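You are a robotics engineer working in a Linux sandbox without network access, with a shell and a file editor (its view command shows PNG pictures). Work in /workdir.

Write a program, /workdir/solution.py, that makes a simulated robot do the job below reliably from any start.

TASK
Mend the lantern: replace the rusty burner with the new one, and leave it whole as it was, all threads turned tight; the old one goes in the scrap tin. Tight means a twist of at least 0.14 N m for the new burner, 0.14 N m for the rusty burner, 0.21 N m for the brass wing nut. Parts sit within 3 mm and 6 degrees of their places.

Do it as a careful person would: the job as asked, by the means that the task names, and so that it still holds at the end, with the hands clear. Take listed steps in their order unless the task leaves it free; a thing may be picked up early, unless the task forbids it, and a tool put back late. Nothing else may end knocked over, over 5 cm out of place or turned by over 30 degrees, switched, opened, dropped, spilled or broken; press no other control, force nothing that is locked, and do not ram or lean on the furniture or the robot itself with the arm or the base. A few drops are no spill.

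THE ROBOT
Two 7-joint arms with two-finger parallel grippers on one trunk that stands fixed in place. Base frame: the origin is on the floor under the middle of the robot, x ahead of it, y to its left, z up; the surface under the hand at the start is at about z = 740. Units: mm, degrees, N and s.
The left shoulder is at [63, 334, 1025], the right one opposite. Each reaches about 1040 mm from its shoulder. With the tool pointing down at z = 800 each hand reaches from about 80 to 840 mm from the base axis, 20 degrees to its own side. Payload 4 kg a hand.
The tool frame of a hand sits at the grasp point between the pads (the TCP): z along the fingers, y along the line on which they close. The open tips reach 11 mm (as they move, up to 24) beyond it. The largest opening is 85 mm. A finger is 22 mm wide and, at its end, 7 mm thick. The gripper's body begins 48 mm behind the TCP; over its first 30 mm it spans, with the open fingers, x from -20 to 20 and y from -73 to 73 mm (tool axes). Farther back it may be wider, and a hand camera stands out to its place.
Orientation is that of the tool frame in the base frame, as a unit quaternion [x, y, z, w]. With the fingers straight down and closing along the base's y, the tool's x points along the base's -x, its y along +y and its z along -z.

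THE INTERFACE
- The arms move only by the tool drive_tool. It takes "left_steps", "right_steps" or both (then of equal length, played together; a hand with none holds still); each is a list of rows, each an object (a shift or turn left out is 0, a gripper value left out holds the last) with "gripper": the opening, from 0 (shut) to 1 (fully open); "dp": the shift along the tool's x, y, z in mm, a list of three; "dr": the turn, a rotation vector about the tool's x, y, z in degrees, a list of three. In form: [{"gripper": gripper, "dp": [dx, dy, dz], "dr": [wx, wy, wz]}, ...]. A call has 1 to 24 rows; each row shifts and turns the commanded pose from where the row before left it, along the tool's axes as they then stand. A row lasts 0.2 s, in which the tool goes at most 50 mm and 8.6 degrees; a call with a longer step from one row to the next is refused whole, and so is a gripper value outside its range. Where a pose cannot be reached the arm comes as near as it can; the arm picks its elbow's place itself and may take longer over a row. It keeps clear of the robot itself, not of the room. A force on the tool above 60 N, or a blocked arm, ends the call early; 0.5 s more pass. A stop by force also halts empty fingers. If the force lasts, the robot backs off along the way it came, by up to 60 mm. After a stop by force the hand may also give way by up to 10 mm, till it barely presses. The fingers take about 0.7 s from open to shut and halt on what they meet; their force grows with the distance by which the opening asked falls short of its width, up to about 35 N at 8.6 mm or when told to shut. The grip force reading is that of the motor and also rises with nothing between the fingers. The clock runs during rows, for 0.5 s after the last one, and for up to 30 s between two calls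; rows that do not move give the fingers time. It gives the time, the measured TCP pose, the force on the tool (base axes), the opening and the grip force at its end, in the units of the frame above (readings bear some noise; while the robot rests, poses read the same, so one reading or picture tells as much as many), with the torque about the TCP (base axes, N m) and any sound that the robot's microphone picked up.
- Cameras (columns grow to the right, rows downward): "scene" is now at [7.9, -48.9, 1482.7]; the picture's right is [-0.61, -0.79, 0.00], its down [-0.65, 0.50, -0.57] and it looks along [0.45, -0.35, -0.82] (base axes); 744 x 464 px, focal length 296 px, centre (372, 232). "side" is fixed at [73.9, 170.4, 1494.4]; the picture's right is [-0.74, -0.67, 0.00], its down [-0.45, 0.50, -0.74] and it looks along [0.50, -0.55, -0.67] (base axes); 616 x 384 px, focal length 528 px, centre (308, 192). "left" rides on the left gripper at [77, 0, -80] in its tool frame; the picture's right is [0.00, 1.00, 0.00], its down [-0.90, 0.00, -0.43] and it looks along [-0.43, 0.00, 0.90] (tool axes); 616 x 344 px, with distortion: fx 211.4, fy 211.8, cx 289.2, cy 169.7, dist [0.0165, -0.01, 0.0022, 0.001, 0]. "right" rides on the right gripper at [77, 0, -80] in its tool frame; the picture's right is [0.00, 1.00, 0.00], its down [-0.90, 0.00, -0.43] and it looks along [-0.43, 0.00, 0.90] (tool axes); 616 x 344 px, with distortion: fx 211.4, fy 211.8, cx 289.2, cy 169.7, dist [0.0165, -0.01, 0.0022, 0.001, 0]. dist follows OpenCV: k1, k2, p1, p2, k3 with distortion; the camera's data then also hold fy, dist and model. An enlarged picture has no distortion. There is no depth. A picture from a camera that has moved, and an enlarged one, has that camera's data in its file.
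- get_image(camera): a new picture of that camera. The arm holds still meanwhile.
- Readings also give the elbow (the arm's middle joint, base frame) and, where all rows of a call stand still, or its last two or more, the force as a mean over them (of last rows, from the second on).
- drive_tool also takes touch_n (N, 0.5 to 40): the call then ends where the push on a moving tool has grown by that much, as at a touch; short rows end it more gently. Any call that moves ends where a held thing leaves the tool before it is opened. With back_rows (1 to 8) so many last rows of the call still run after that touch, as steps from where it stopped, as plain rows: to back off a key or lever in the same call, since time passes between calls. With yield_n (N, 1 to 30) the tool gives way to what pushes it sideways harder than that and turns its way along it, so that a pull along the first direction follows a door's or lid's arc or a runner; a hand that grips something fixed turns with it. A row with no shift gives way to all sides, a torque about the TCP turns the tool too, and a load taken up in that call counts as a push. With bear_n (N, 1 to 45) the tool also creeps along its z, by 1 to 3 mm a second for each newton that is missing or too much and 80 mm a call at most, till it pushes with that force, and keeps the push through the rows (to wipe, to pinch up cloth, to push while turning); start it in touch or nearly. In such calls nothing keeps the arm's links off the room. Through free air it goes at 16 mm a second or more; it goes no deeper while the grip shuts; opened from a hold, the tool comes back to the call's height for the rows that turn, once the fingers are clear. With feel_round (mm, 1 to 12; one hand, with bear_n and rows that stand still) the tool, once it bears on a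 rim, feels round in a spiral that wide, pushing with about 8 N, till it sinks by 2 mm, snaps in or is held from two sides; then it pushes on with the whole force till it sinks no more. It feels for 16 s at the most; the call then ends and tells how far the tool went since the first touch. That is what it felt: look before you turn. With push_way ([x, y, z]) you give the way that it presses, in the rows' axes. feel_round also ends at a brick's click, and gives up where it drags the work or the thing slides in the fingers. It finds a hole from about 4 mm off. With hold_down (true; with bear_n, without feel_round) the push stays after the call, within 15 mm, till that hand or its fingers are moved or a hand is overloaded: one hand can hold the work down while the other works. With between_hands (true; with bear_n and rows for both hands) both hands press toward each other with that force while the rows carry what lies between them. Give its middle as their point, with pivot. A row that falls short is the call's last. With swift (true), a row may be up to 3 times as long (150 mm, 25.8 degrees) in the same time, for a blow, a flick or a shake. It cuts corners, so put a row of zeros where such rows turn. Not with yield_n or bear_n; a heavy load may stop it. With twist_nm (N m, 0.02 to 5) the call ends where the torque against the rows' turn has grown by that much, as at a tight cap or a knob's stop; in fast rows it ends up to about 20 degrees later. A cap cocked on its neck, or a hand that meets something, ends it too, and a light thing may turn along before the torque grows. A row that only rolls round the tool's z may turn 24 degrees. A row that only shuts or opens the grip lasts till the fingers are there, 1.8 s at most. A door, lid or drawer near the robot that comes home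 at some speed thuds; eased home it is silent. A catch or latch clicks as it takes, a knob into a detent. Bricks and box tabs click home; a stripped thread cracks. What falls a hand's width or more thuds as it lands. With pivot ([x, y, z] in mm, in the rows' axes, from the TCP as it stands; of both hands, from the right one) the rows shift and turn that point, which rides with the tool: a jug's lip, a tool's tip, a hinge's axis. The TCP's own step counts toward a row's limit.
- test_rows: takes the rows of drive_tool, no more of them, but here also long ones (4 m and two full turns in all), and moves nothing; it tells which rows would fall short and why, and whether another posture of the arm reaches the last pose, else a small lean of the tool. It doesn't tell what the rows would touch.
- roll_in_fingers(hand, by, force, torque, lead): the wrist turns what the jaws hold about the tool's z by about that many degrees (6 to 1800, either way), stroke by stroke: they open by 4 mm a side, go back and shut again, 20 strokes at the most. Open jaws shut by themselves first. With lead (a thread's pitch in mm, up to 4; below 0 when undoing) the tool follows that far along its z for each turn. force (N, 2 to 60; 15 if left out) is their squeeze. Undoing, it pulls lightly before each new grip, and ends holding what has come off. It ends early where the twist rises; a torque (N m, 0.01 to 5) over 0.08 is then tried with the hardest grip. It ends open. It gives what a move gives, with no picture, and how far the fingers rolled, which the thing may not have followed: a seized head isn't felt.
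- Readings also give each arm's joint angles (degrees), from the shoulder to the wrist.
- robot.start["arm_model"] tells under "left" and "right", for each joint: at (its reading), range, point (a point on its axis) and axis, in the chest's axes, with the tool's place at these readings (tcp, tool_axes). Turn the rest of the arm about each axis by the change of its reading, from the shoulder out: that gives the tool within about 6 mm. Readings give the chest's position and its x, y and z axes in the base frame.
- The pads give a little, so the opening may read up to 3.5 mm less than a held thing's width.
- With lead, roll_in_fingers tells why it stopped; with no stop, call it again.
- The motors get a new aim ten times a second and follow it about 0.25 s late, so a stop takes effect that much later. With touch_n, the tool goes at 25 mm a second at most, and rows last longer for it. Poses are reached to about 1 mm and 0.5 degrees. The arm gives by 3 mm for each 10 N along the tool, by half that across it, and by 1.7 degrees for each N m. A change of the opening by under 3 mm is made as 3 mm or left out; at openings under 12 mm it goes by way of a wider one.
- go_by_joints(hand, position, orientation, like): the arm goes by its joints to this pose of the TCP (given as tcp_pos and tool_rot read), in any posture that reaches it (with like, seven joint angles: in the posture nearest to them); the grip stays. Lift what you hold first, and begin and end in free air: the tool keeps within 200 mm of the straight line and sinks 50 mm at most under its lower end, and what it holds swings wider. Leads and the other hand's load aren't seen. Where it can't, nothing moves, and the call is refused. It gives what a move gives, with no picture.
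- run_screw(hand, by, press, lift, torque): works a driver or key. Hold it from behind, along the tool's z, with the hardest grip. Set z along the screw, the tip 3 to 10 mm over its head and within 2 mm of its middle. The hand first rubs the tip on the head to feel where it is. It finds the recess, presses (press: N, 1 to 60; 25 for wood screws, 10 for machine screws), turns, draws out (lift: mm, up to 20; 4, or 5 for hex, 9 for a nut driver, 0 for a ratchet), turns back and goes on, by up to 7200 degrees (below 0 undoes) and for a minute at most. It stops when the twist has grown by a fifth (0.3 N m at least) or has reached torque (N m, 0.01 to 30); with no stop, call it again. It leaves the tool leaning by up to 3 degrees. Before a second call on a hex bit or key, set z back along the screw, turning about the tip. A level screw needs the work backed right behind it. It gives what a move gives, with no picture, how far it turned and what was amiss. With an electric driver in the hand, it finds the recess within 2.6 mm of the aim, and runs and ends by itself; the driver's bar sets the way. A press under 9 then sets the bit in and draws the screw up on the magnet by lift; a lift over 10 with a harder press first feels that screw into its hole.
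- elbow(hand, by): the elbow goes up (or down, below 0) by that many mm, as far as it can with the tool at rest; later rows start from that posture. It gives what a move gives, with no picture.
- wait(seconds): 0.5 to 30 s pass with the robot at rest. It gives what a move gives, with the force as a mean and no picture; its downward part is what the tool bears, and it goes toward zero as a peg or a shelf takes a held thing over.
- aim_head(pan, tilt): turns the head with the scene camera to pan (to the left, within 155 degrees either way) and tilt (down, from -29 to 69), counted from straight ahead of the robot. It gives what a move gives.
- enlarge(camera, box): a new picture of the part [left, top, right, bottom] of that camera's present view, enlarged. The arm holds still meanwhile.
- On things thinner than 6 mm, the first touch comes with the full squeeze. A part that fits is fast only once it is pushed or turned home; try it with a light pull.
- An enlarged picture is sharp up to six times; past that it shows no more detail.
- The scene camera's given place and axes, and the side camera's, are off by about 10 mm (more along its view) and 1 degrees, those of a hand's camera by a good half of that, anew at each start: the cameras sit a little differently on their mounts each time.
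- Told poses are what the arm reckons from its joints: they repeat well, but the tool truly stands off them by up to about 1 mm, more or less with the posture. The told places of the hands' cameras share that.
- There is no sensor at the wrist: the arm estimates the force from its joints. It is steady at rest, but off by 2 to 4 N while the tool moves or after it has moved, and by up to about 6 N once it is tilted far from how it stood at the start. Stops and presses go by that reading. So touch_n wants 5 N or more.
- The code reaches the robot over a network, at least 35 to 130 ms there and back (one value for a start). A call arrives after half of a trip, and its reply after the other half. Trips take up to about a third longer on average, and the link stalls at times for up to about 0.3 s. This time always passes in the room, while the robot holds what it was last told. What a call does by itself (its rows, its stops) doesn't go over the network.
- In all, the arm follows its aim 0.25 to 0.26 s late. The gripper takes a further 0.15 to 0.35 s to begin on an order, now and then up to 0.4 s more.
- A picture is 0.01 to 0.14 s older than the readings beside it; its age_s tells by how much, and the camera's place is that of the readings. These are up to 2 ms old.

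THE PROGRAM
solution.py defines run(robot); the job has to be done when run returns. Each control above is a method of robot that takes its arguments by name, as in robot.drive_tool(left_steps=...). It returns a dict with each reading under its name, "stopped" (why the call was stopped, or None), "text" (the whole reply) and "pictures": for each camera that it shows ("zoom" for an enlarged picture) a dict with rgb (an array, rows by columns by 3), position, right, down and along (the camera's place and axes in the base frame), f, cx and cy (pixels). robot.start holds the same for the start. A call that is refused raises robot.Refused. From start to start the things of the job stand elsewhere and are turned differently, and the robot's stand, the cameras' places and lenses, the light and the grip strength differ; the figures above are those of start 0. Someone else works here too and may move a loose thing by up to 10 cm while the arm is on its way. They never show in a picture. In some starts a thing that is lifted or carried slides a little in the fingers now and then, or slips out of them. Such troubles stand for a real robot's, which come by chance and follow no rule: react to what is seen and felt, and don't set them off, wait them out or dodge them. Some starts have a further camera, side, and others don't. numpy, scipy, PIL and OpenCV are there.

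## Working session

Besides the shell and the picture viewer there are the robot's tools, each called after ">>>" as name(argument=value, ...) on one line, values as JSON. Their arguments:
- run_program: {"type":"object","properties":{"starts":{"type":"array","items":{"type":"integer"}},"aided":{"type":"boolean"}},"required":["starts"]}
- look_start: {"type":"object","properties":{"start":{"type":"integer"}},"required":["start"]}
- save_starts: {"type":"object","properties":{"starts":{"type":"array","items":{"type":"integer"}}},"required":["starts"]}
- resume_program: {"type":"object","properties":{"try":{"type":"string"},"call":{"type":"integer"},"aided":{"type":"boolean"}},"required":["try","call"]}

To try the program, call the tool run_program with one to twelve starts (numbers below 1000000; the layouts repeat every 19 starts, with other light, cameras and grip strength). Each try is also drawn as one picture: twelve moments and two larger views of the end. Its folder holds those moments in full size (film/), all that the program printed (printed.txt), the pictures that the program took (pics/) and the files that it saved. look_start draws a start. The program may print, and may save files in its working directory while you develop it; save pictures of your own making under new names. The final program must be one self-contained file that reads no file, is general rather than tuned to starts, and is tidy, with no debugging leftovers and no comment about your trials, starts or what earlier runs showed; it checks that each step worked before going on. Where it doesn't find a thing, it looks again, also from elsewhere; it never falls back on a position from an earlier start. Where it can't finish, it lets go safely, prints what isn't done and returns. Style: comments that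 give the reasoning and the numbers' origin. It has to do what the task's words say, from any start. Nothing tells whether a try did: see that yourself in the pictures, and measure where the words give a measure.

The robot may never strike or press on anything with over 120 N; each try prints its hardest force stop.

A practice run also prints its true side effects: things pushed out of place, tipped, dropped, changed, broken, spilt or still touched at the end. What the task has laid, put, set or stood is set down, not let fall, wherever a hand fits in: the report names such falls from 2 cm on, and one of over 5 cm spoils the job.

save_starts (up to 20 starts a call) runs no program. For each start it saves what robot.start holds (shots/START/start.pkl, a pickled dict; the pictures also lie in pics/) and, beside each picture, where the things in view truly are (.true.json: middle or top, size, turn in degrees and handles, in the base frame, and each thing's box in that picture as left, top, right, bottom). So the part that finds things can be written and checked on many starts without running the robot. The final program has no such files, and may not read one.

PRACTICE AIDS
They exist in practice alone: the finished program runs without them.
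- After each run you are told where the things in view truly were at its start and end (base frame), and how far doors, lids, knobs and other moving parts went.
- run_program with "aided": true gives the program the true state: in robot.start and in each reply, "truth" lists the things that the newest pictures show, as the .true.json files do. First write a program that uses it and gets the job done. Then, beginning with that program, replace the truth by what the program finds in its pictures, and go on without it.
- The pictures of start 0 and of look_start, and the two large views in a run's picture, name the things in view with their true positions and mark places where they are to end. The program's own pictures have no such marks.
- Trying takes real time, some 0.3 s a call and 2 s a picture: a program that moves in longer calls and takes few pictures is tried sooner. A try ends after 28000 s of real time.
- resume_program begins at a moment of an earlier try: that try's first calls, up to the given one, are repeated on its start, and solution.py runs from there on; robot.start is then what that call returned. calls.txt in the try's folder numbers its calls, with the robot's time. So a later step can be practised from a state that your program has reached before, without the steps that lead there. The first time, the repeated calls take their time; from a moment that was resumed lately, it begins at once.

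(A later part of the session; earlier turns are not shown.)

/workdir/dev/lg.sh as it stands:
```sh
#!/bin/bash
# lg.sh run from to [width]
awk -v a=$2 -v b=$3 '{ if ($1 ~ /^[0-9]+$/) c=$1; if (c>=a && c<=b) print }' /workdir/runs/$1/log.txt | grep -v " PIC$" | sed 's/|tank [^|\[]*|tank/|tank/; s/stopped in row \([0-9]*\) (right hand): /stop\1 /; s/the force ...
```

```bash
cd /workdir; dev/lg.sh 037_start5 1 150 170
```

```text
1 t14 survey/unfold Lgo_by_joints [430.2 259.6 1080.2] b100 F[0 1 0] Tz0.05 w85.2 J-8,-112 e1440 L0 |bracket 510 342 802 y-90 t0 |tank 590 -231 820 y-88 t0 
2 t16 survey/unfold Rgo_by_joints [479.5 -169.3 1100.4] b-114 F[-1 -2 -1] Tz0.19 w85.2 J2,-134 e1424 L1 |hood 590 -231 913 y-88 t0 |tank 590 -231 820 y-88 t0 
3 t17 survey/look_round/travel R1 [470.8 -146.7 1100.5] b-114 F[-2 -2 -0] Tz0.08 w85.2 J1,-137 e1423 L1 |nut 588 -171 896 y-88 t0 |tank 590 -231 820 y-88 t0 
5 t19 survey/look_round R4 [470.8 -146.3 1100.2] b-23 F[-0 -1 -1] Tz0.11 w85.2 J-61,-70 e1394 L1 |nut 588 -171 896 y-88 t0 |tank 590 -231 820 y-88 t0 
6 t20 survey/look_round/travel R2 [489.4 -192.9 1100.2] b-24 F[-0 0 -1] Tz0.02 w85.2 J-61,-63 e1395 L1 |hood 590 -231 913 y-88 t0 |tank 590 -231 820 y-88 t0 
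8 t22 survey/look_round R4 [489.8 -193.5 1099.6] b67 F[-1 -2 -0] Tz0.10 w85.2 J-87,13 e1344 L1 |hood 590 -231 913 y-88 t0 |tank 590 -231 820 y-88 t0 
9 t23 survey/look_round/travel R2 [470.8 -147.2 1100.2] b66 F[1 -2 0] Tz0.11 w85.2 J-84,8 e1351 L1 |nut 588 -171 896 y-88 t0 |tank 590 -231 820 y-88 t0 
11 t25 survey/look_round R4 [471.0 -146.8 1100.0] b157 F[0 -2 -3] Tz0.13 w85.2 J-107,85 e1278 L1 |nut 588 -171 896 y-88 t0 |tank 590 -231 820 y-88 t0 
12 t26 survey/look_round/travel R2 [489.1 -193.2 1099.8] b157 F[-2 1 -0] Tz0.04 w85.2 J-98,96 e1309 L1 |hood 590 -231 913 y-88 t0 |tank 590 -231 820 y-88 t0 
14 t29 survey/look_round/lift_elbow Relbow [489.0 -193.2 1099.8] b157 F[0 -1 -0] Tz0.17 w85.2 J-38,127 e1414 L1 |hood 590 -231 913 y-88 t0 |tank 590 -231 820 y-88 t0 
   # fit survey/candidates lantern r0.51 at [588.1 -236.7 740.0] d[-6.9 -2.7 -0.0 | 0.0 -0.0 -87.9] err -1.9 -5.7 h0.1 (t0 z740)
   # fit survey/candidates lantern r0.54 at [595.6 -231.3 740.0] d[0.6 2.7 -0.0 | 0.0 -0.0 -88.2] err 5.6 -0.3 h-0.2 (t0 z740)
   # fit survey/candidates lantern r0.51 at [588.9 -224.3 740.0] d[-6.1 9.7 -0.0 | 0.0 -0.0 -88.3] err -1.1 6.7 h-0.3 (t0 z740)
   # fit survey/candidates lantern r0.52 at [582.0 -230.2 740.0] d[-13.0 3.8 -0.0 | 0.0 -0.0 -88.3] err -8.0 0.8 h-0.3 (t0 z740)
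15 t32 calibrate_on/look_round/travel R6 [590.7 -206.9 1000.4] b146 F[-0 -2 1] Tz-0.01 w85.2 J-32,120 e1359 L1 |hood 590 -231 913 y-88 t0 |tank 590 -231 820 y-88 t0 
17 t34 survey/calibrate_on/look_round R4 [590.8 -206.5 1000.7] b56 F[-1 -2 -0] Tz0.14 w85.2 J41,60 e1356 L1 |hood 590 -231 913 y-88 t0 |tank 590 -231 820 y-88 t0 
18 t35 calibrate_on/look_round/travel R2 [600.0 -255.7 999.9] b56 F[-2 -0 -1] Tz0.24 w85.2 J40,65 e1357 L1 |hood 590 -231 913 y-88 t0 |tank 590 -231 820 y-88 t0 
20 t37 survey/calibrate_on/look_round R4 [600.2 -255.3 999.8] b-34 F[-1 -1 -2] Tz0.16 w85.2 J73,-11 e1302 L1 |hood 590 -231 913 y-88 t0 |tank 590 -231 820 y-88 t0 
21 t38 calibrate_on/look_round/travel R2 [590.1 -206.4 999.7] b-34 F[-0 -4 1] Tz0.17 w85.2 J73,-16 e1303 L1 |hood 590 -231 913 y-88 t0 |tank 590 -231 820 y-88 t0 
23 t41 survey/calibrate_on/look_round R4 [590.3 -206.3 999.6] b-124 F[-1 -0 -1] Tz0.12 w85.2 J91,-99 e1250 L1 |hood 590 -231 913 y-88 t0 |tank 590 -231 820 y-88 t0 
24 t42 calibrate_on/look_round/travel R2 [600.2 -255.7 1000.2] b-124 F[-1 -1 -2] Tz0.09 w85.2 J90,-94 e1252 L1 |hood 590 -231 913 y-88 t0 |tank 590 -231 820 y-88 t0 
26 t45 calibrate_on/look_round/lift_elbow Relbow [600.1 -255.7 1000.3] b-124 F[-1 -0 -0] Tz0.08 w85.2 J27,-121 e1366 L1 |hood 590 -231 913 y-88 t0 |tank 590 -231 820 y-88
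   # fit calibrate_on/calibrate None r0.45 at [584.3 -229.5 740.0] d[-2.1 -11.2 -0.0 | 0.0 -0.0 0.2] 
   # fit calibrate_on/calibrate None r0.46 at [592.4 -225.9 740.0] d[-5.4 -3.0 -0.0 | -0.0 0.0 0.3] 
   # fit calibrate_on/calibrate None r0.44 at [596.0 -231.5 740.0] d[0.3 0.4 -0.0 | 0.0 -0.0 0.3] 
   # fit calibrate_on/calibrate None r0.45 at [589.0 -236.2 740.0] d[4.7 -6.7 -0.0 | 0.0 -0.0 0.1] 
   # fit survey/candidates tin r0.44 at [574.8 -400.1 740.0] d[-2.2 -7.1 0.0 | -0.0 0.0 -90.2] err -0.2 -0.1 h-0.2 (t0 z0)
   # fit survey/candidates tin r0.50 at [576.2 -400.2 740.0] d[-0.8 -7.2 0.0 | 0.0 0.0 -89.8] err 1.2 -0.2 h0.2 (t0 z0)
   # fit survey/candidates tin r0.42 at [574.4 -400.4 740.0] d[-2.6 -7.4 0.0 | 0.0 0.0 -90.2] err -0.6 -0.4 h-0.2 (t0 z0)
27 t52 pick_up/travel R19 [501.7 -90.0 809.8] b-15 F[-1 -1 -1] Tz0.22 w50.4 J-1,-45 e1340 L1 |burner 498 -89 759 y-169 t0 |tank 590 -231 820 y-88 t0 
   # fit confirm/on_bench new r0.52 at [497.9 -89.1 740.0] d[-4.1 0.9 -0.0 | 0.0 0.0 0.0] err -0.1 -0.1 h-11.0 (t0 z740)
29 t53 pick_up/close_on R1 [498.3 -89.4 810.1] b-15 F[0 -2 -2] Tz0.24 w50.4 J-1,-45 e1342 L1 |burner 498 -89 759 y-169 t0 |tank 590 -231 820 y-88 t0 
30 t55 pick_up/close_on R9 [497.9 -89.3 768.9] b-15 F[-0 -2 -1] Tz0.03 w50.4 J-1,-45 e1321 L1 |burner 498 -89 759 y-169 t0 |tank 590 -231 820 y-88 t0 
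31 t57 pick_up/close_on/shut R1 [497.8 -89.4 768.8] b-15 F[-0 -2 -1] Tz0.03 w34.0 J-1,-45 e1321 L1 |burner 498 -89 759 y-169 t0 |tank 590 -231 820 y-88 t0 
32 t58 pick_up R3 [497.5 -89.3 779.6] b-15 F[-1 -1 -2] Tz-0.02 w34.0 J-1,-45 e1327 L1 |burner 498 -89 770 y-169 t0 |tank 590 -231 820 y-88 t0 
33 t62 park/set_down/travel R13 [379.1 -340.0 778.5] b-15 F[-1 -0 -1] Tz0.08 w34.0 J-4,-19 e1385 L1 |burner 379 -340 769 y-169 t0 |tank 590 -231 820 y-88 t0 
   # fit set_down/in_hand new r0.55 at [378.6 -340.0 759.0] d[-0.6 -0.5 -0.7 | 0.0 0.0 -0.0] err -0.4 0.0 h-26.2 (t0 z750)
   # fit set_down/in_hand new r0.55 at [378.6 -340.0 759.0] d[-0.6 -0.5 -0.7 | 0.0 0.0 0.0] err -0.4 0.0 h-26.2 (t0 z750)
35 t63 park/set_down R2 [380.4 -340.5 775.3] b-15 F[-2 -0 -1] Tz0.08 w34.0 J-4,-20 e1383 L1 |burner 380 -340 765 y-169 t0 |tank 590 -231 820 y-88 t0 
36 t65 park/set_down R7 [380.8 -340.3 769.0] b-15 F[1 -1 -0] Tz0.20 w34.0 J-4,-20 e1378 L1 |burner 381 -340 759 y-169 t0 |tank 590 -231 820 y-88 t0 ['stop6 touch
37 t66 set_down/let_go/open R1 [380.8 -340.3 769.0] b-15 F[1 -1 -1] Tz0.20 w45.6 J-4,-20 e1378 L1 |burner 381 -340 759 y-169 t0 |tank 590 -231 820 y-88 t0 
38 t67 park/set_down R3 [380.3 -339.9 810.2] b-15 F[-0 -1 -2] Tz-0.01 w45.6 J-5,-19 e1403 L1 |burner 381 -340 759 y-169 t0 |tank 590 -231 820 y-88 t0 
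   # fit confirm/on_bench new r0.51 at [380.6 -340.1 740.0] d[0.3 0.3 -0.0 | -0.0 0.0 -0.0] err -0.4 -0.1 h-26.2 (t0 z740)
40 t71 carry_lantern/pick_up/travel R14 [590.2 -231.0 977.8] b-88 F[-1 -1 -1] Tz0.18 w70.8 J5,-96 e1373 L1 |hood 590 -231 913 y-88 t0 |tank 590 -231 820 y-88 t0 
   # fit confirm/on_bench lantern r0.61 at [589.9 -230.7 740.0] d[-0.2 -0.4 -0.0 | 0.0 0.0 0.0] err -0.1 0.3 h0.4 (t0 z740)
42 t72 carry_lantern/pick_up/close_on R1 [589.9 -231.2 978.3] b-87 F[-1 -2 -1] Tz0.17 w70.8 J5,-96 e1373 L1 |hood 590 -231 913 y-88 t0 |tank 590 -231 820 y-88 t0 
43 t75 carry_lantern/pick_up/close_on R11 [590.2 -230.9 926.7] b-87 F[-1 -1 -1] Tz0.16 w70.8 J5,-95 e1363 L1 |hood 590 -231 913 y-88 t0 |tank 590 -231 820 y-88 t0 
44 t76 pick_up/close_on/shut R1 [590.4 -230.9 926.8] b-87 F[-1 -0 0] Tz0.15 w36.8 J5,-95 e1363 L1 |hood 590 -231 913 y-88 t0 |tank 590 -231 820 y-88 t0 
45 t77 carry_lantern/pick_up R3 [589.6 -231.1 937.6] b-87 F[-2 -1 -6] Tz0.03 w36.8 J5,-95 e1366 L1 |hood 590 -231 924 y-88 t0 |tank 590 -231 831 y-88 t0 
46 t80 carry_lantern/set_down/travel R9 [540.5 -139.2 936.2] b-15 F[-0 -3 -6] Tz0.08 w36.8 J-14,-43 e1374 L1 |hood 541 -139 922 y-15 t0 |tank 541 -139 829 y-15 t0 
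47 t81 carry_lantern/set_down R2 [540.3 -139.1 932.6] b-15 F[-1 -1 -5] Tz0.13 w36.8 J-14,-44 e1373 L1 |hood 541 -139 919 y-15 t0 |tank 541 -139 826 y-15 t0 
48 t82 carry_lantern/set_down R8 [540.2 -139.8 927.0] b-15 F[-1 0 -2] Tz0.10 w36.8 J-14,-44 e1372 L1 |hood 541 -140 913 y-15 t0 |tank 541 -140 820 y-15 t0 ['stop7 touch
49 t84 set_down/let_go/open R1 [540.2 -139.8 927.1] b-15 F[-1 0 0] Tz0.10 w66.0 J-14,-43 e1372 L1 |hood 541 -140 913 y-15 t0 |tank 541 -140 820 y-15 t0 
50 t86 carry_lantern/set_down R4 [540.6 -140.0 978.4] b-15 F[-1 -1 -0] Tz0.02 w66.0 J-14,-42 e1383 L1 |hood 541 -140 913 y-15 t0 |tank 541 -140 820 y-15 t0 
   # fit confirm/on_bench lantern r0.58 at [540.4 -140.2 740.0] d[0.1 0.0 -0.0 | 0.0 -0.0 0.0] err -0.6 -0.2 h-0.2 (t0 z740)
52 t87 keep_hold/hold_down/travel R4 [540.8 -140.3 977.9] b-45 F[0 -1 0] Tz0.28 w70.0 J-7,-69 e1385 L1 |hood 541 -140 913 y-15 t0 |tank 541 -140 820 y-15 t0 
53 t89 take_off/keep_hold/hold_down L8 [514.5 1.0 978.6] b99 F[-1 1 3] Tz0.12 w0.0 J-44,-54 e1350 L3 |nut 483 -124 896 y-15 t0 |tank 541 -140 820 y-15 t0 
54 t91 keep_hold/hold_down/lift_elbow Lelbow [514.5 0.8 978.8] b99 F[1 0 3] Tz-0.01 w0.0 J-20,-47 e1377 L3 |nut 483 -124 896 y-15 t0 |tank 541 -140 820 y-15 t0 
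55 t92 take_off/keep_hold/hold_down L5 [514.8 1.3 868.4] b99 F[1 1 4] Tz-0.05 w0.0 J-21,-23 e1306 L4 |nut 483 -124 896 y-15 t0 |tank 541 -140 820 y-15 t0 
   # fit hold_down/on_bench lantern r0.57 at [540.5 -140.2 740.0] d[0.1 0.1 -0.0 | 0.0 -0.0 0.0] err -0.5 -0.2 h-0.2 (t0 z740)
57 t94 take_off/keep_hold/hold_down L5 [528.6 -77.6 809.9] b99 F[-0 0 3] Tz0.04 w0.0 J-22,-14 e1248 L3 |burner 541 -140 802 y-15 t0 |tank 541 -140 820 y-15 t0 
58 t97 take_off/keep_hold/hold_down L11 [528.9 -77.1 797.8] b99 F[-1 1 4] Tz0.15 w0.0 J-21,-12 e1237 L4 |burner 541 -140 802 y-15 t0 |tank 541 -140 820 y-15 t0 ['stopped 
59 t99 take_off/keep_hold/hold_down L5 [529.2 -77.1 797.3] b98 F[-6 10 32] Tz-0.03 w0.0 J-21,-10 e1231 L32 |burner 541 -140 802 y-15 t0 |tank 541 -140 820 y-15 t0 
60 t100 take_off/keep_hold/hold_down L3 [529.1 -77.3 797.1] b98 F[-2 5 32] Tz0.04 w0.0 J-21,-10 e1229 L32 |burner 541 -140 802 y-15 t0 |tank 541 -140 820 y-15 t0 
61 t101 take_off/keep_hold/hold_down L3 [529.0 -77.2 797.0] b98 F[-1 3 32] Tz0.05 w0.0 J-21,-9 e1229 L32 |burner 541 -140 802 y-15 t0 |tank 541 -140 820 y-15 t0 
62 t102 take_off/lift_elbow Relbow [540.4 -140.3 978.1] b-45 F[1 -0 -1] Tz0.28 w70.0 J-7,-69 e1385 L32 |hood 541 -140 913 y-15 t0 |tank 541 -140 820 y-15 t0 
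63 t104 take_off/go_over/travel R6 [483.7 -124.7 939.6] b-15 F[-0 -2 -0] Tz0.18 w23.6 J-14,-47 e1396 L32 |nut 483 -124 896 y-15 t0 |tank 541 -140 820 y-15 t0 
   # fit measure_fitted/on_bench lantern r0.56 at [540.7 -140.3 740.0] d[0.2 -0.1 -0.0 | 0.0 -0.0 -0.1] err -0.3 -0.3 h-0.3 (t0 z740)
   # fit measure_fitted/on_lantern near nut r0.62 at [482.7 -124.5 885.7] d[-0.1 -0.0 -0.3 | -0.0 -0.0 0.0] err -0.3 -0.5 h-0.3 (t0 z886)
66 t106 take_off R1 [483.7 -124.6 939.6] b-15 F[-0 -2 -0] Tz0.18 w23.6 J-14,-47 e1396 L32 |nut 483 -124 896 y-15 t0 |tank 541 -140 820 y-15 t0 
67 t107 take_off/close_on R1 [483.7 -124.6 939.5] b-15 F[-0 -2 -0] Tz0.18 w23.6 J-14,-47 e1396 L32 |nut 483 -124 896 y-15 t0 |tank 541 -140 820 y-15 t0 
68 t109 take_off/close_on R6 [483.9 -125.1 911.9] b-15 F[-0 1 -0] Tz0.01 w23.6 J-13,-48 e1390 L32 |nut 483 -124 896 y-15 t0 |tank 541 -140 820 y-15 t0 
69 t110 take_off/close_on/shut R1 [483.8 -124.8 911.9] b-15 F[-2 1 -0] Tz0.01 w14.0 J-13,-48 e1389 L32 |nut 483 -124 896 y-15 t0 |tank 541 -140 820 y-15 t0 
70 t113 take_off/unscrew/turn R13 [482.2 -124.1 912.2] b135 F[-6 -0 1] Tz0.11 w14.0 J-52,80 e1352 L32 |nut 483 -124 896 y134 t0 |tank 541 -140 820 y-15 t0 
71 t120 take_off/unscrew/stroke_back R16 [483.6 -125.2 912.1] b-45 F[-1 -1 2] Tz0.25 w14.0 J82,-24 e1278 L32 |nut 483 -124 896 y135 t0 |tank 541 -140 820 y-15 t0 
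72 t122 take_off/unscrew/turn R8 [482.3 -124.1 912.5] b135 F[-7 0 0] Tz0.02 w14.0 J-55,78 e1347 L32 |nut 483 -125 897 y-46 t0 |tank 541 -141 820 y-15 t0 
73 t128 take_off/unscrew/stroke_back R16 [483.4 -125.1 912.7] b-45 F[-2 -2 0] Tz0.00 w14.0 J80,-26 e1289 L32 |nut 483 -125 897 y-45 t0 |tank 541 -141 820 y-15 t0 
74 t131 take_off/unscrew/turn R8 [482.8 -124.4 912.9] b135 F[-6 -2 -0] Tz0.02 w14.0 J-58,77 e1340 L32 |nut 483 -125 897 y134 t0 |tank 541 -141 820 y-15 t0 
75 t136 take_off/unscrew/stroke_back R16 [483.4 -125.2 913.6] b-45 F[-2 -2 0] Tz0.05 w14.0 J77,-28 e1299 L32 |nut 483 -125 897 y135 t0 |tank 541 -141 820 y-15 t0 
76 t139 take_off/unscrew/turn R8 [483.0 -125.0 913.8] b135 F[-7 -2 0] Tz0.16 w14.0 J-61,75 e1333 L32 |nut 483 -125 898 y-45 t0 |tank 541 -141 820 y-15 t0 
77 t145 take_off/unscrew/stroke_back R16 [483.4 -125.3 913.2] b-45 F[-4 -3 -0] Tz0.06 w14.0 J74,-29 e1308 L32 |nut 483 -125 898 y-45 t0 |tank 541 -141 820 y-15 t0 
78 t148 take_off/unscrew/turn R8 [483.0 -125.2 913.5] b135 F[-6 -3 0] Tz0.12 w14.0 J-63,73 e1326 L32 |nut 483 -125 898 y135 t0 |tank 541 -141 820 y-15 t0 
79 t154 take_off/unscrew/stroke_back R16 [483.7 -125.6 914.0] b-45 F[-2 -2 -1] Tz0.00 w14.0 J72,-31 e1317 L32 |nut 483 -125 898 y135 t0 |tank 541 -141 820 y-15 t0 
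80 t156 take_off/unscrew/turn R8 [482.6 -125.2 914.3] b135 F[-5 0 -0] Tz0.09 w14.0 J-66,71 e1319 L32 |nut 483 -126 898 y-45 t0 |tank 541 -141 820 y-15 t0 
81 t163 take_off/unscrew/stroke_back R16 [483.0 -125.5 914.5] b-45 F[-3 -2 0] Tz0.09 w14.0 J69,-32 e1326 L32 |nut 483 -126 898 y-44 t0 |tank 541 -141 820 y-15 t0 
82 t166 take_off/unscrew/turn R8 [483.3 -125.7 914.7] b135 F[-5 -4 -0] Tz0.13 w14.0 J-69,70 e1310 L32 |nut 483 -126 899 y135 t0 |tank 541 -141 820 y-15 t0 
83 t171 take_off/unscrew/stroke_back R16 [483.3 -125.7 914.4] b-45 F[-1 -3 -1] Tz0.17 w14.0 J66,-34 e1334 L32 |nut 483 -126 899 y135 t0 |tank 541 -141 820 y-15 t0 
84 t174 take_off/unscrew/turn R8 [483.1 -125.4 914.8] b135 F[-5 -5 -2] Tz0.16 w14.0 J-72,68 e1302 L32 |nut 483 -126 899 y-45 t0 |tank 541 -141 820 y-15 t0 
85 t180 take_off/unscrew/stroke_back R16 [483.4 -125.7 915.7] b-45 F[-4 -1 2] Tz0.13 w14.0 J63,-36 e1341 L32 |nut 483 -126 899 y-45 t0 |tank 541 -141 820 y-15 t0 
86 t183 take_off/unscrew/turn R8 [483.3 -125.5 916.0] b135 F[-2 -2 -0] Tz0.09 w14.0 J-74,66 e1293 L32 |nut 483 -126 900 y134 t0 |tank 541 -141 820 y-15 t0 
87 t188 take_off/unscrew/stroke_back R16 [483.2 -125.6 915.9] b-45 F[-3 -3 -1] Tz0.18 w14.0 J60,-38 e1347 L32 |nut 483 -126 900 y135 t0 |tank 541 -141 820 y-15 t0 
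88 t191 take_off/unscrew/turn R8 [483.4 -125.7 916.2] b135 F[-4 -3 -0] Tz0.15 w14.0 J-77,65 e1284 L32 |nut 483 -126 900 y-46 t0 |tank 541 -141 820 y-15 t0 
89 t196 take_off/unscrew/stroke_back R16 [482.8 -125.5 916.3] b-45 F[-2 -3 -0] Tz0.12 w14.0 J58,-40 e1353 L32 |nut 483 -126 900 y-46 t0 |tank 541 -141 820 y-15 t0 
90 t199 take_off/unscrew/turn R8 [483.7 -125.9 916.8] b135 F[-3 -2 -1] Tz0.11 w14.0 J-79,64 e1274 L32 |nut 483 -126 900 y133 t0 |tank 541 -141 820 y-15 t0 
91 t205 take_off/unscrew/stroke_back R16 [482.9 -125.3 916.4] b-45 F[-3 -2 2] Tz0.12 w14.0 J55,-42 e1358 L32 |nut 483 -126 900 y133 t0 |tank 541 -141 820 y-15 t0 
92 t208 take_off/unscrew/turn R8 [483.7 -126.0 916.9] b135 F[-4 -3 -1] Tz0.03 w14.0 J-82,62 e1265 L32 |nut 483 -126 901 y-48 t0 |tank 541 -141 820 y-15 t0 
93 t209 take_off/unscrew/comes_free R4 [483.7 -126.0 916.9] b135 F[-1 -4 -1] Tz0.06 w14.0 J-81,62 e1265 L32 |nut 483 -126 901 y-48 t0 |tank 541 -141 820 y-15 t0 ['stop3 t
94 t210 take_off/unscrew/comes_free R1 [483.7 -126.0 916.9] b135 F[-1 -4 -1] Tz0.06 w14.0 J-81,62 e1265 L32 |nut 483 -126 901 y-48 t0 |tank 541 -141 820 y-15 t0 
95 t215 take_off/unscrew/stroke_back R16 [483.2 -125.5 916.8] b-45 F[-2 -3 -0] Tz0.09 w14.0 J52,-43 e1362 L32 |nut 483 -126 901 y-48 t0 |tank 541 -141 820 y-15 t0 
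96 t218 take_off/unscrew/turn R8 [483.8 -125.4 919.3] b135 F[-4 -4 0] Tz0.03 w14.0 J-84,61 e1256 L32 |nut 484 -125 903 y132 t0 |tank 541 -141 820 y-15 t0 
97 t220 take_off/unscrew/comes_free R4 [482.6 -125.3 924.6] b135 F[-0 -1 -1] Tz0.15 w14.0 J-84,62 e1260 L32 |nut 483 -125 908 y132 t0 |tank 541 -141 820 y-15 t0 
98 t222 take_off/unscrew R3 [483.2 -124.7 938.8] b135 F[-0 -2 -3] Tz0.13 w14.0 J-84,63 e1266 L32 |nut 483 -124 923 y132 t0 |tank 541 -141 820 y-15 t0 
99 t228 park/set_down/travel R24 [373.8 -111.0 801.6] b-41 F[0 -2 0] Tz0.08 w14.0 J-33,-108 e1363 L32 |nut 374 -111 786 y-44 t0 |tank 541 -141 820 y-15 t0 
100 t228 park/set_down/travel R1 [370.8 -109.8 774.8] b-45 F[-1 -1 -0] Tz0.19 w14.0 J-28,-114 e1351 L33 |nut 371 -110 759 y-48 t0 |tank 541 -141 820 y-15 t0 
   # fit set_down/in_hand near nut r0.63 at [370.8 -110.1 754.7] d[0.1 -0.3 0.4 | 0.0 -0.0 -2.9] err -0.2 -0.1 h0.4 (t0 z749)
   # fit set_down/in_hand near nut r0.63 at [370.8 -110.1 754.8] d[0.1 -0.3 0.5 | 0.0 -0.0 -2.9] err -0.2 -0.1 h0.4 (t0 z749)
102 t230 park/set_down R2 [371.5 -109.9 770.9] b-42 F[-1 -1 -1] Tz0.11 w14.0 J-28,-112 e1348 L32 |nut 372 -110 755 y-45 t0 |tank 541 -141 820 y-15 t0 
103 t231 park/set_down R8 [371.7 -110.2 765.7] b-42 F[1 1 2] Tz0.23 w14.0 J-27,-113 e1346 L32 |nut 372 -110 750 y-45 t0 |tank 541 -141 820 y-15 t0 ['stop5 touch
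104 t233 set_down/let_go/open R1 [371.4 -110.1 766.0] b-42 F[0 0 2] Tz0.21 w26.8 J-27,-113 e1346 L32 |nut 372 -110 750 y-45 t0 |tank 541 -141 820 y-15 t0 
105 t234 park/set_down R2 [371.1 -109.6 792.8] b-42 F[-1 -1 -4] Tz0.08 w26.8 J-30,-110 e1361 L32 |nut 372 -110 750 y-45 t0 |tank 541 -141 820 y-15 t0 
   # fit confirm/on_bench near nut r0.63 at [371.5 -110.2 740.0] d[-0.4 0.1 -0.0 | -0.0 0.0 -0.2] err -0.5 -0.2 h-0.2 (t0 z740)
107 t236 take_off/lift_elbow Relbow [371.2 -109.9 792.6] b-42 F[-1 -0 -1] Tz0.08 w26.8 J-10,-89 e1375 L33 |nut 372 -110 750 y-45 t0 |tank 541 -141 820 y-15 t0 
108 t239 take_off/go_over/travel R13 [599.8 -156.3 940.8] b-15 F[-1 -1 1] Tz0.12 w22.8 J-16,-40 e1345 L32 |nut 599 -156 896 y-15 t0 |tank 541 -141 820 y-15 t0 
   # fit measure_fitted/on_bench lantern r0.57 at [541.5 -141.6 740.0] d[1.1 -1.0 -0.0 | 0.0 0.0 0.6] err 0.5 -0.6 h0.3 (t0 z740)
   # fit measure_fitted/on_lantern far nut r0.67 at [599.5 -156.6 886.0] d[-0.1 0.3 -0.0 | -0.0 0.0 -0.1] err 0.5 -0.6 h0.2 (t0 z886)
111 t241 take_off R1 [598.8 -156.4 940.2] b-15 F[-2 -2 0] Tz0.08 w22.8 J-16,-40 e1346 L32 |nut 599 -156 896 y-15 t0 |tank 541 -141 820 y-15 t0 
112 t242 take_off/close_on R1 [600.0 -156.7 940.4] b-15 F[-2 -2 -0] Tz0.06 w22.8 J-16,-40 e1345 L32 |nut 599 -156 896 y-15 t0 |tank 541 -141 820 y-15 t0 
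113 t244 take_off/close_on R6 [600.0 -156.5 913.1] b-15 F[0 -2 0] Tz0.08 w22.8 J-16,-40 e1338 L33 |nut 599 -156 896 y-15 t0 |tank 541 -141 820 y-15 t0 
114 t245 take_off/close_on/shut R1 [600.5 -156.8 913.6] b-15 F[-0 -2 1] Tz0.08 w14.0 J-16,-40 e1338 L32 |nut 599 -157 896 y-15 t0 |tank 541 -141 820 y-15 t0 
115 t248 take_off/unscrew/turn R13 [598.4 -155.7 914.0] b136 F[-6 -1 -0] Tz0.05 w14.0 J-50,93 e1298 L33 |nut 599 -157 896 y133 t0 |tank 541 -141 820 y-15 t0 
116 t254 take_off/unscrew/stroke_back R16 [600.0 -156.9 913.9] b-45 F[-2 -1 -1] Tz0.17 w14.0 J82,-24 e1221 L32 |nut 600 -156 896 y134 t0 |tank 542 -141 820 y-15 t0 
117 t257 take_off/unscrew/turn R8 [598.9 -155.7 914.0] b136 F[-5 1 -0] Tz0.13 w14.0 J-52,92 e1293 L33 |nut 600 -156 897 y-47 t0 |tank 542 -141 820 y-15 t0 
118 t263 take_off/unscrew/stroke_back R16 [600.1 -156.9 913.8] b-45 F[-2 -2 -1] Tz0.20 w14.0 J80,-25 e1227 L32 |nut 600 -156 897 y-47 t0 |tank 542 -141 820 y-15 t0 
119 t266 take_off/unscrew/turn R8 [598.9 -155.7 914.0] b136 F[-6 0 1] Tz0.07 w14.0 J-54,91 e1288 L32 |nut 600 -156 897 y133 t0 |tank 542 -141 820 y-15 t0 
120 t272 take_off/unscrew/stroke_back R16 [600.0 -156.6 914.8] b-45 F[-2 -2 0] Tz0.15 w14.0 J78,-25 e1234 L32 |nut 600 -156 897 y133 t0 |tank 542 -141 820 y-15 t0 
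121 t274 take_off/unscrew/turn R8 [599.3 -156.1 914.8] b136 F[-6 -0 -0] Tz0.07 w14.0 J-57,90 e1284 L32 |nut 600 -156 898 y-48 t0 |tank 542 -141 820 y-15 t0 
122 t281 take_off/unscrew/stroke_back R16 [600.2 -156.7 914.6] b-44 F[1 -1 0] Tz0.23 w14.0 J76,-26 e1241 L32 |nut 600 -156 898 y-47 t0 |tank 542 -141 820 y-15 t0 
123 t284 take_off/unscrew/turn R8 [599.8 -156.1 914.8] b136 F[-4 0 -1] Tz0.08 w14.0 J-59,89 e1279 L32 |nut 600 -156 898 y132 t0 |tank 542 -141 820 y-15 t0 
124 t289 take_off/unscrew/stroke_back R16 [600.4 -156.8 915.7] b-45 F[2 -1 2] Tz0.16 w14.0 J74,-27 e1249 L32 |nut 600 -156 898 y132 t0 |tank 542 -141 820 y-15 t0 
125 t292 take_off/unscrew/turn R8 [599.3 -155.9 916.0] b136 F[-4 0 -0] Tz0.17 w14.0 J-61,88 e1274 L32 |nut 600 -156 898 y-49 t0 |tank 542 -141 820 y-15 t0 
126 t298 take_off/unscrew/stroke_back R16 [600.3 -156.7 916.0] b-45 F[0 -1 -0] Tz0.12 w14.0 J72,-28 e1254 L32 |nut 600 -156 898 y-49 t0 |tank 542 -141 820 y-15 t0 
127 t301 take_off/unscrew/turn R8 [599.6 -155.9 916.4] b136 F[-6 1 -1] Tz0.07 w14.0 J-63,87 e1268 L32 |nut 600 -156 899 y129 t0 |tank 542 -141 820 y-15 t0 
128 t306 take_off/unscrew/stroke_back R16 [599.9 -156.1 916.4] b-44 F[-1 -0 0] Tz0.07 w14.0 J70,-28 e1260 L32 |nut 600 -156 899 y129 t0 |tank 542 -141 820 y-14 t0 
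129 t309 take_off/unscrew/turn R8 [599.2 -155.5 916.6] b136 F[-4 2 -1] Tz0.23 w12.8 J-65,86 e1264 L32 |nut 600 -156 899 y-65 t0 |tank 542 -141 820 y-14 t0 
130 t315 take_off/unscrew/stroke_back R16 [600.7 -156.8 917.0] b-45 F[1 -2 0] Tz0.10 w13.2 J68,-29 e1266 L32 |nut 600 -156 899 y-65 t0 |tank 542 -141 820 y-15 t0 
131 t318 take_off/unscrew/turn R8 [599.5 -155.8 917.5] b136 F[-6 0 0] Tz0.09 w12.8 J-67,85 e1258 L32 |nut 600 -156 899 y114 t0 |tank 542 -141 820 y-15 t0 
132 t324 take_off/unscrew/stroke_back R16 [599.8 -156.3 917.5] b-45 F[0 -1 1] Tz0.12 w13.2 J66,-30 e1273 L32 |nut 600 -156 899 y115 t0 |tank 542 -141 820 y-15 t0 
133 t327 take_off/unscrew/turn R8 [600.0 -156.3 917.8] b136 F[-6 -1 1] Tz0.08 w12.8 J-69,85 e1252 L32 |nut 600 -156 900 y-66 t0 |tank 542 -141 820 y-15 t0 
134 t333 take_off/unscrew/stroke_back R16 [600.5 -156.9 917.5] b-45 F[0 -1 -0] Tz0.10 w13.2 J64,-31 e1278 L32 |nut 600 -156 900 y-65 t0 |tank 542 -141 820 y-15 t0 
135 t336 take_off/unscrew/turn R8 [599.2 -155.9 917.8] b136 F[-6 1 1] Tz0.12 w12.8 J-72,84 e1246 L32 |nut 600 -156 900 y115 t0 |tank 542 -141 820 y-15 t0 
136 t342 take_off/unscrew/stroke_back R16 [600.5 -157.1 918.4] b-44 F[0 -2 1] Tz0.12 w13.2 J62,-32 e1283 L32 |nut 600 -156 900 y115 t0 |tank 542 -141 820 y-14 t0 
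137 t345 take_off/unscrew/turn R8 [599.3 -155.7 918.6] b136 F[-5 1 -1] Tz0.08 w12.8 J-73,83 e1241 L32 |nut 600 -156 901 y-65 t0 |tank 542 -141 820 y-14 t0 
138 t346 take_off/unscrew/comes_free R4 [599.3 -155.7 918.6] b136 F[-3 0 -0] Tz0.12 w12.8 J-73,83 e1242 L32 |nut 600 -156 901 y-65 t0 |tank 542 -141 820 y-14 t0 ['stop4 t
139 t347 take_off/unscrew/comes_free R1 [599.3 -155.7 918.6] b136 F[-5 0 0] Tz0.10 w12.8 J-73,83 e1242 L32 |nut 600 -156 901 y-65 t0 |tank 542 -141 820 y-14 t0 
140 t353 take_off/unscrew/stroke_back R16 [600.0 -156.9 916.7] b-44 F[1 -0 0] Tz0.14 w13.2 J60,-33 e1287 L32 |nut 600 -156 901 y-65 t0 |tank 542 -141 820 y-15 t0 
141 t356 take_off/unscrew/turn R8 [600.1 -156.4 917.9] b136 F[-3 1 -0] Tz0.18 w12.8 J-75,83 e1234 L33 |nut 600 -157 902 y114 t0 |tank 542 -141 820 y-15 t0 
142 t358 take_off/unscrew/comes_free R4 [600.8 -157.3 925.7] b135 F[-0 -1 -1] Tz0.10 w12.8 J-75,83 e1239 L32 |nut 601 -157 910 y114 t0 |tank 542 -141 820 y-15 t0 
143 t359 take_off/unscrew R3 [600.5 -156.2 939.8] b135 F[-0 -0 0] Tz0.10 w12.8 J-75,84 e1246 L32 |nut 601 -156 924 y114 t0 |tank 542 -141 820 y-15 t0 
144 t364 park/set_down/travel R23 [371.3 -220.9 775.6] b-15 F[-0 -1 -1] Tz0.00 w12.8 J-33,-79 e1362 L33 |nut 371 -221 759 y-36 t0 |tank 542 -141 820 y-15 t0 
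   # fit set_down/in_hand far nut r0.58 at [371.3 -221.1 756.0] d[-0.0 -0.3 0.9 | 0.0 -0.1 -21.3] err 0.3 -0.1 h-0.2 (t0 z749)
   # fit set_down/in_hand far nut r0.58 at [371.3 -221.1 756.0] d[-0.0 -0.3 0.9 | 0.0 -0.0 -21.3] err 0.3 -0.1 h-0.2 (t0 z749)
146 t366 park/set_down R3 [371.2 -220.0 770.2] b6 F[-1 -1 2] Tz0.23 w12.8 J-38,-65 e1350 L32 |nut 371 -220 754 y-15 t0 |tank 542 -141 820 y-15 t0 
147 t368 park/set_down R8 [371.5 -220.0 765.9] b6 F[-1 -1 0] Tz0.11 w12.8 J-36,-66 e1348 L32 |nut 371 -220 750 y-15 t0 |tank 542 -141 820 y-15 t0 ['stop6 touch
148 t369 set_down/let_go/open R1 [372.0 -220.2 766.2] b6 F[-1 -1 0] Tz0.15 w27.2 J-37,-66 e1348 L32 |nut 372 -220 750 y-15 t0 |tank 542 -141 820 y-15 t0 
149 t370 park/set_down R2 [372.1 -220.0 793.0] b6 F[-1 -1 -1] Tz0.13 w27.2 J-42,-61 e1363 L32 |nut 372 -220 750 y-15 t0 |tank 542 -141 820 y-15 t0 
   # fit confirm/on_bench far nut r0.62 at [371.9 -220.4 740.0] d[0.3 -0.1 -0.0 | 0.0 -0.0 -0.3] err -0.1 -0.4 h-0.3 (t0 z740)
```

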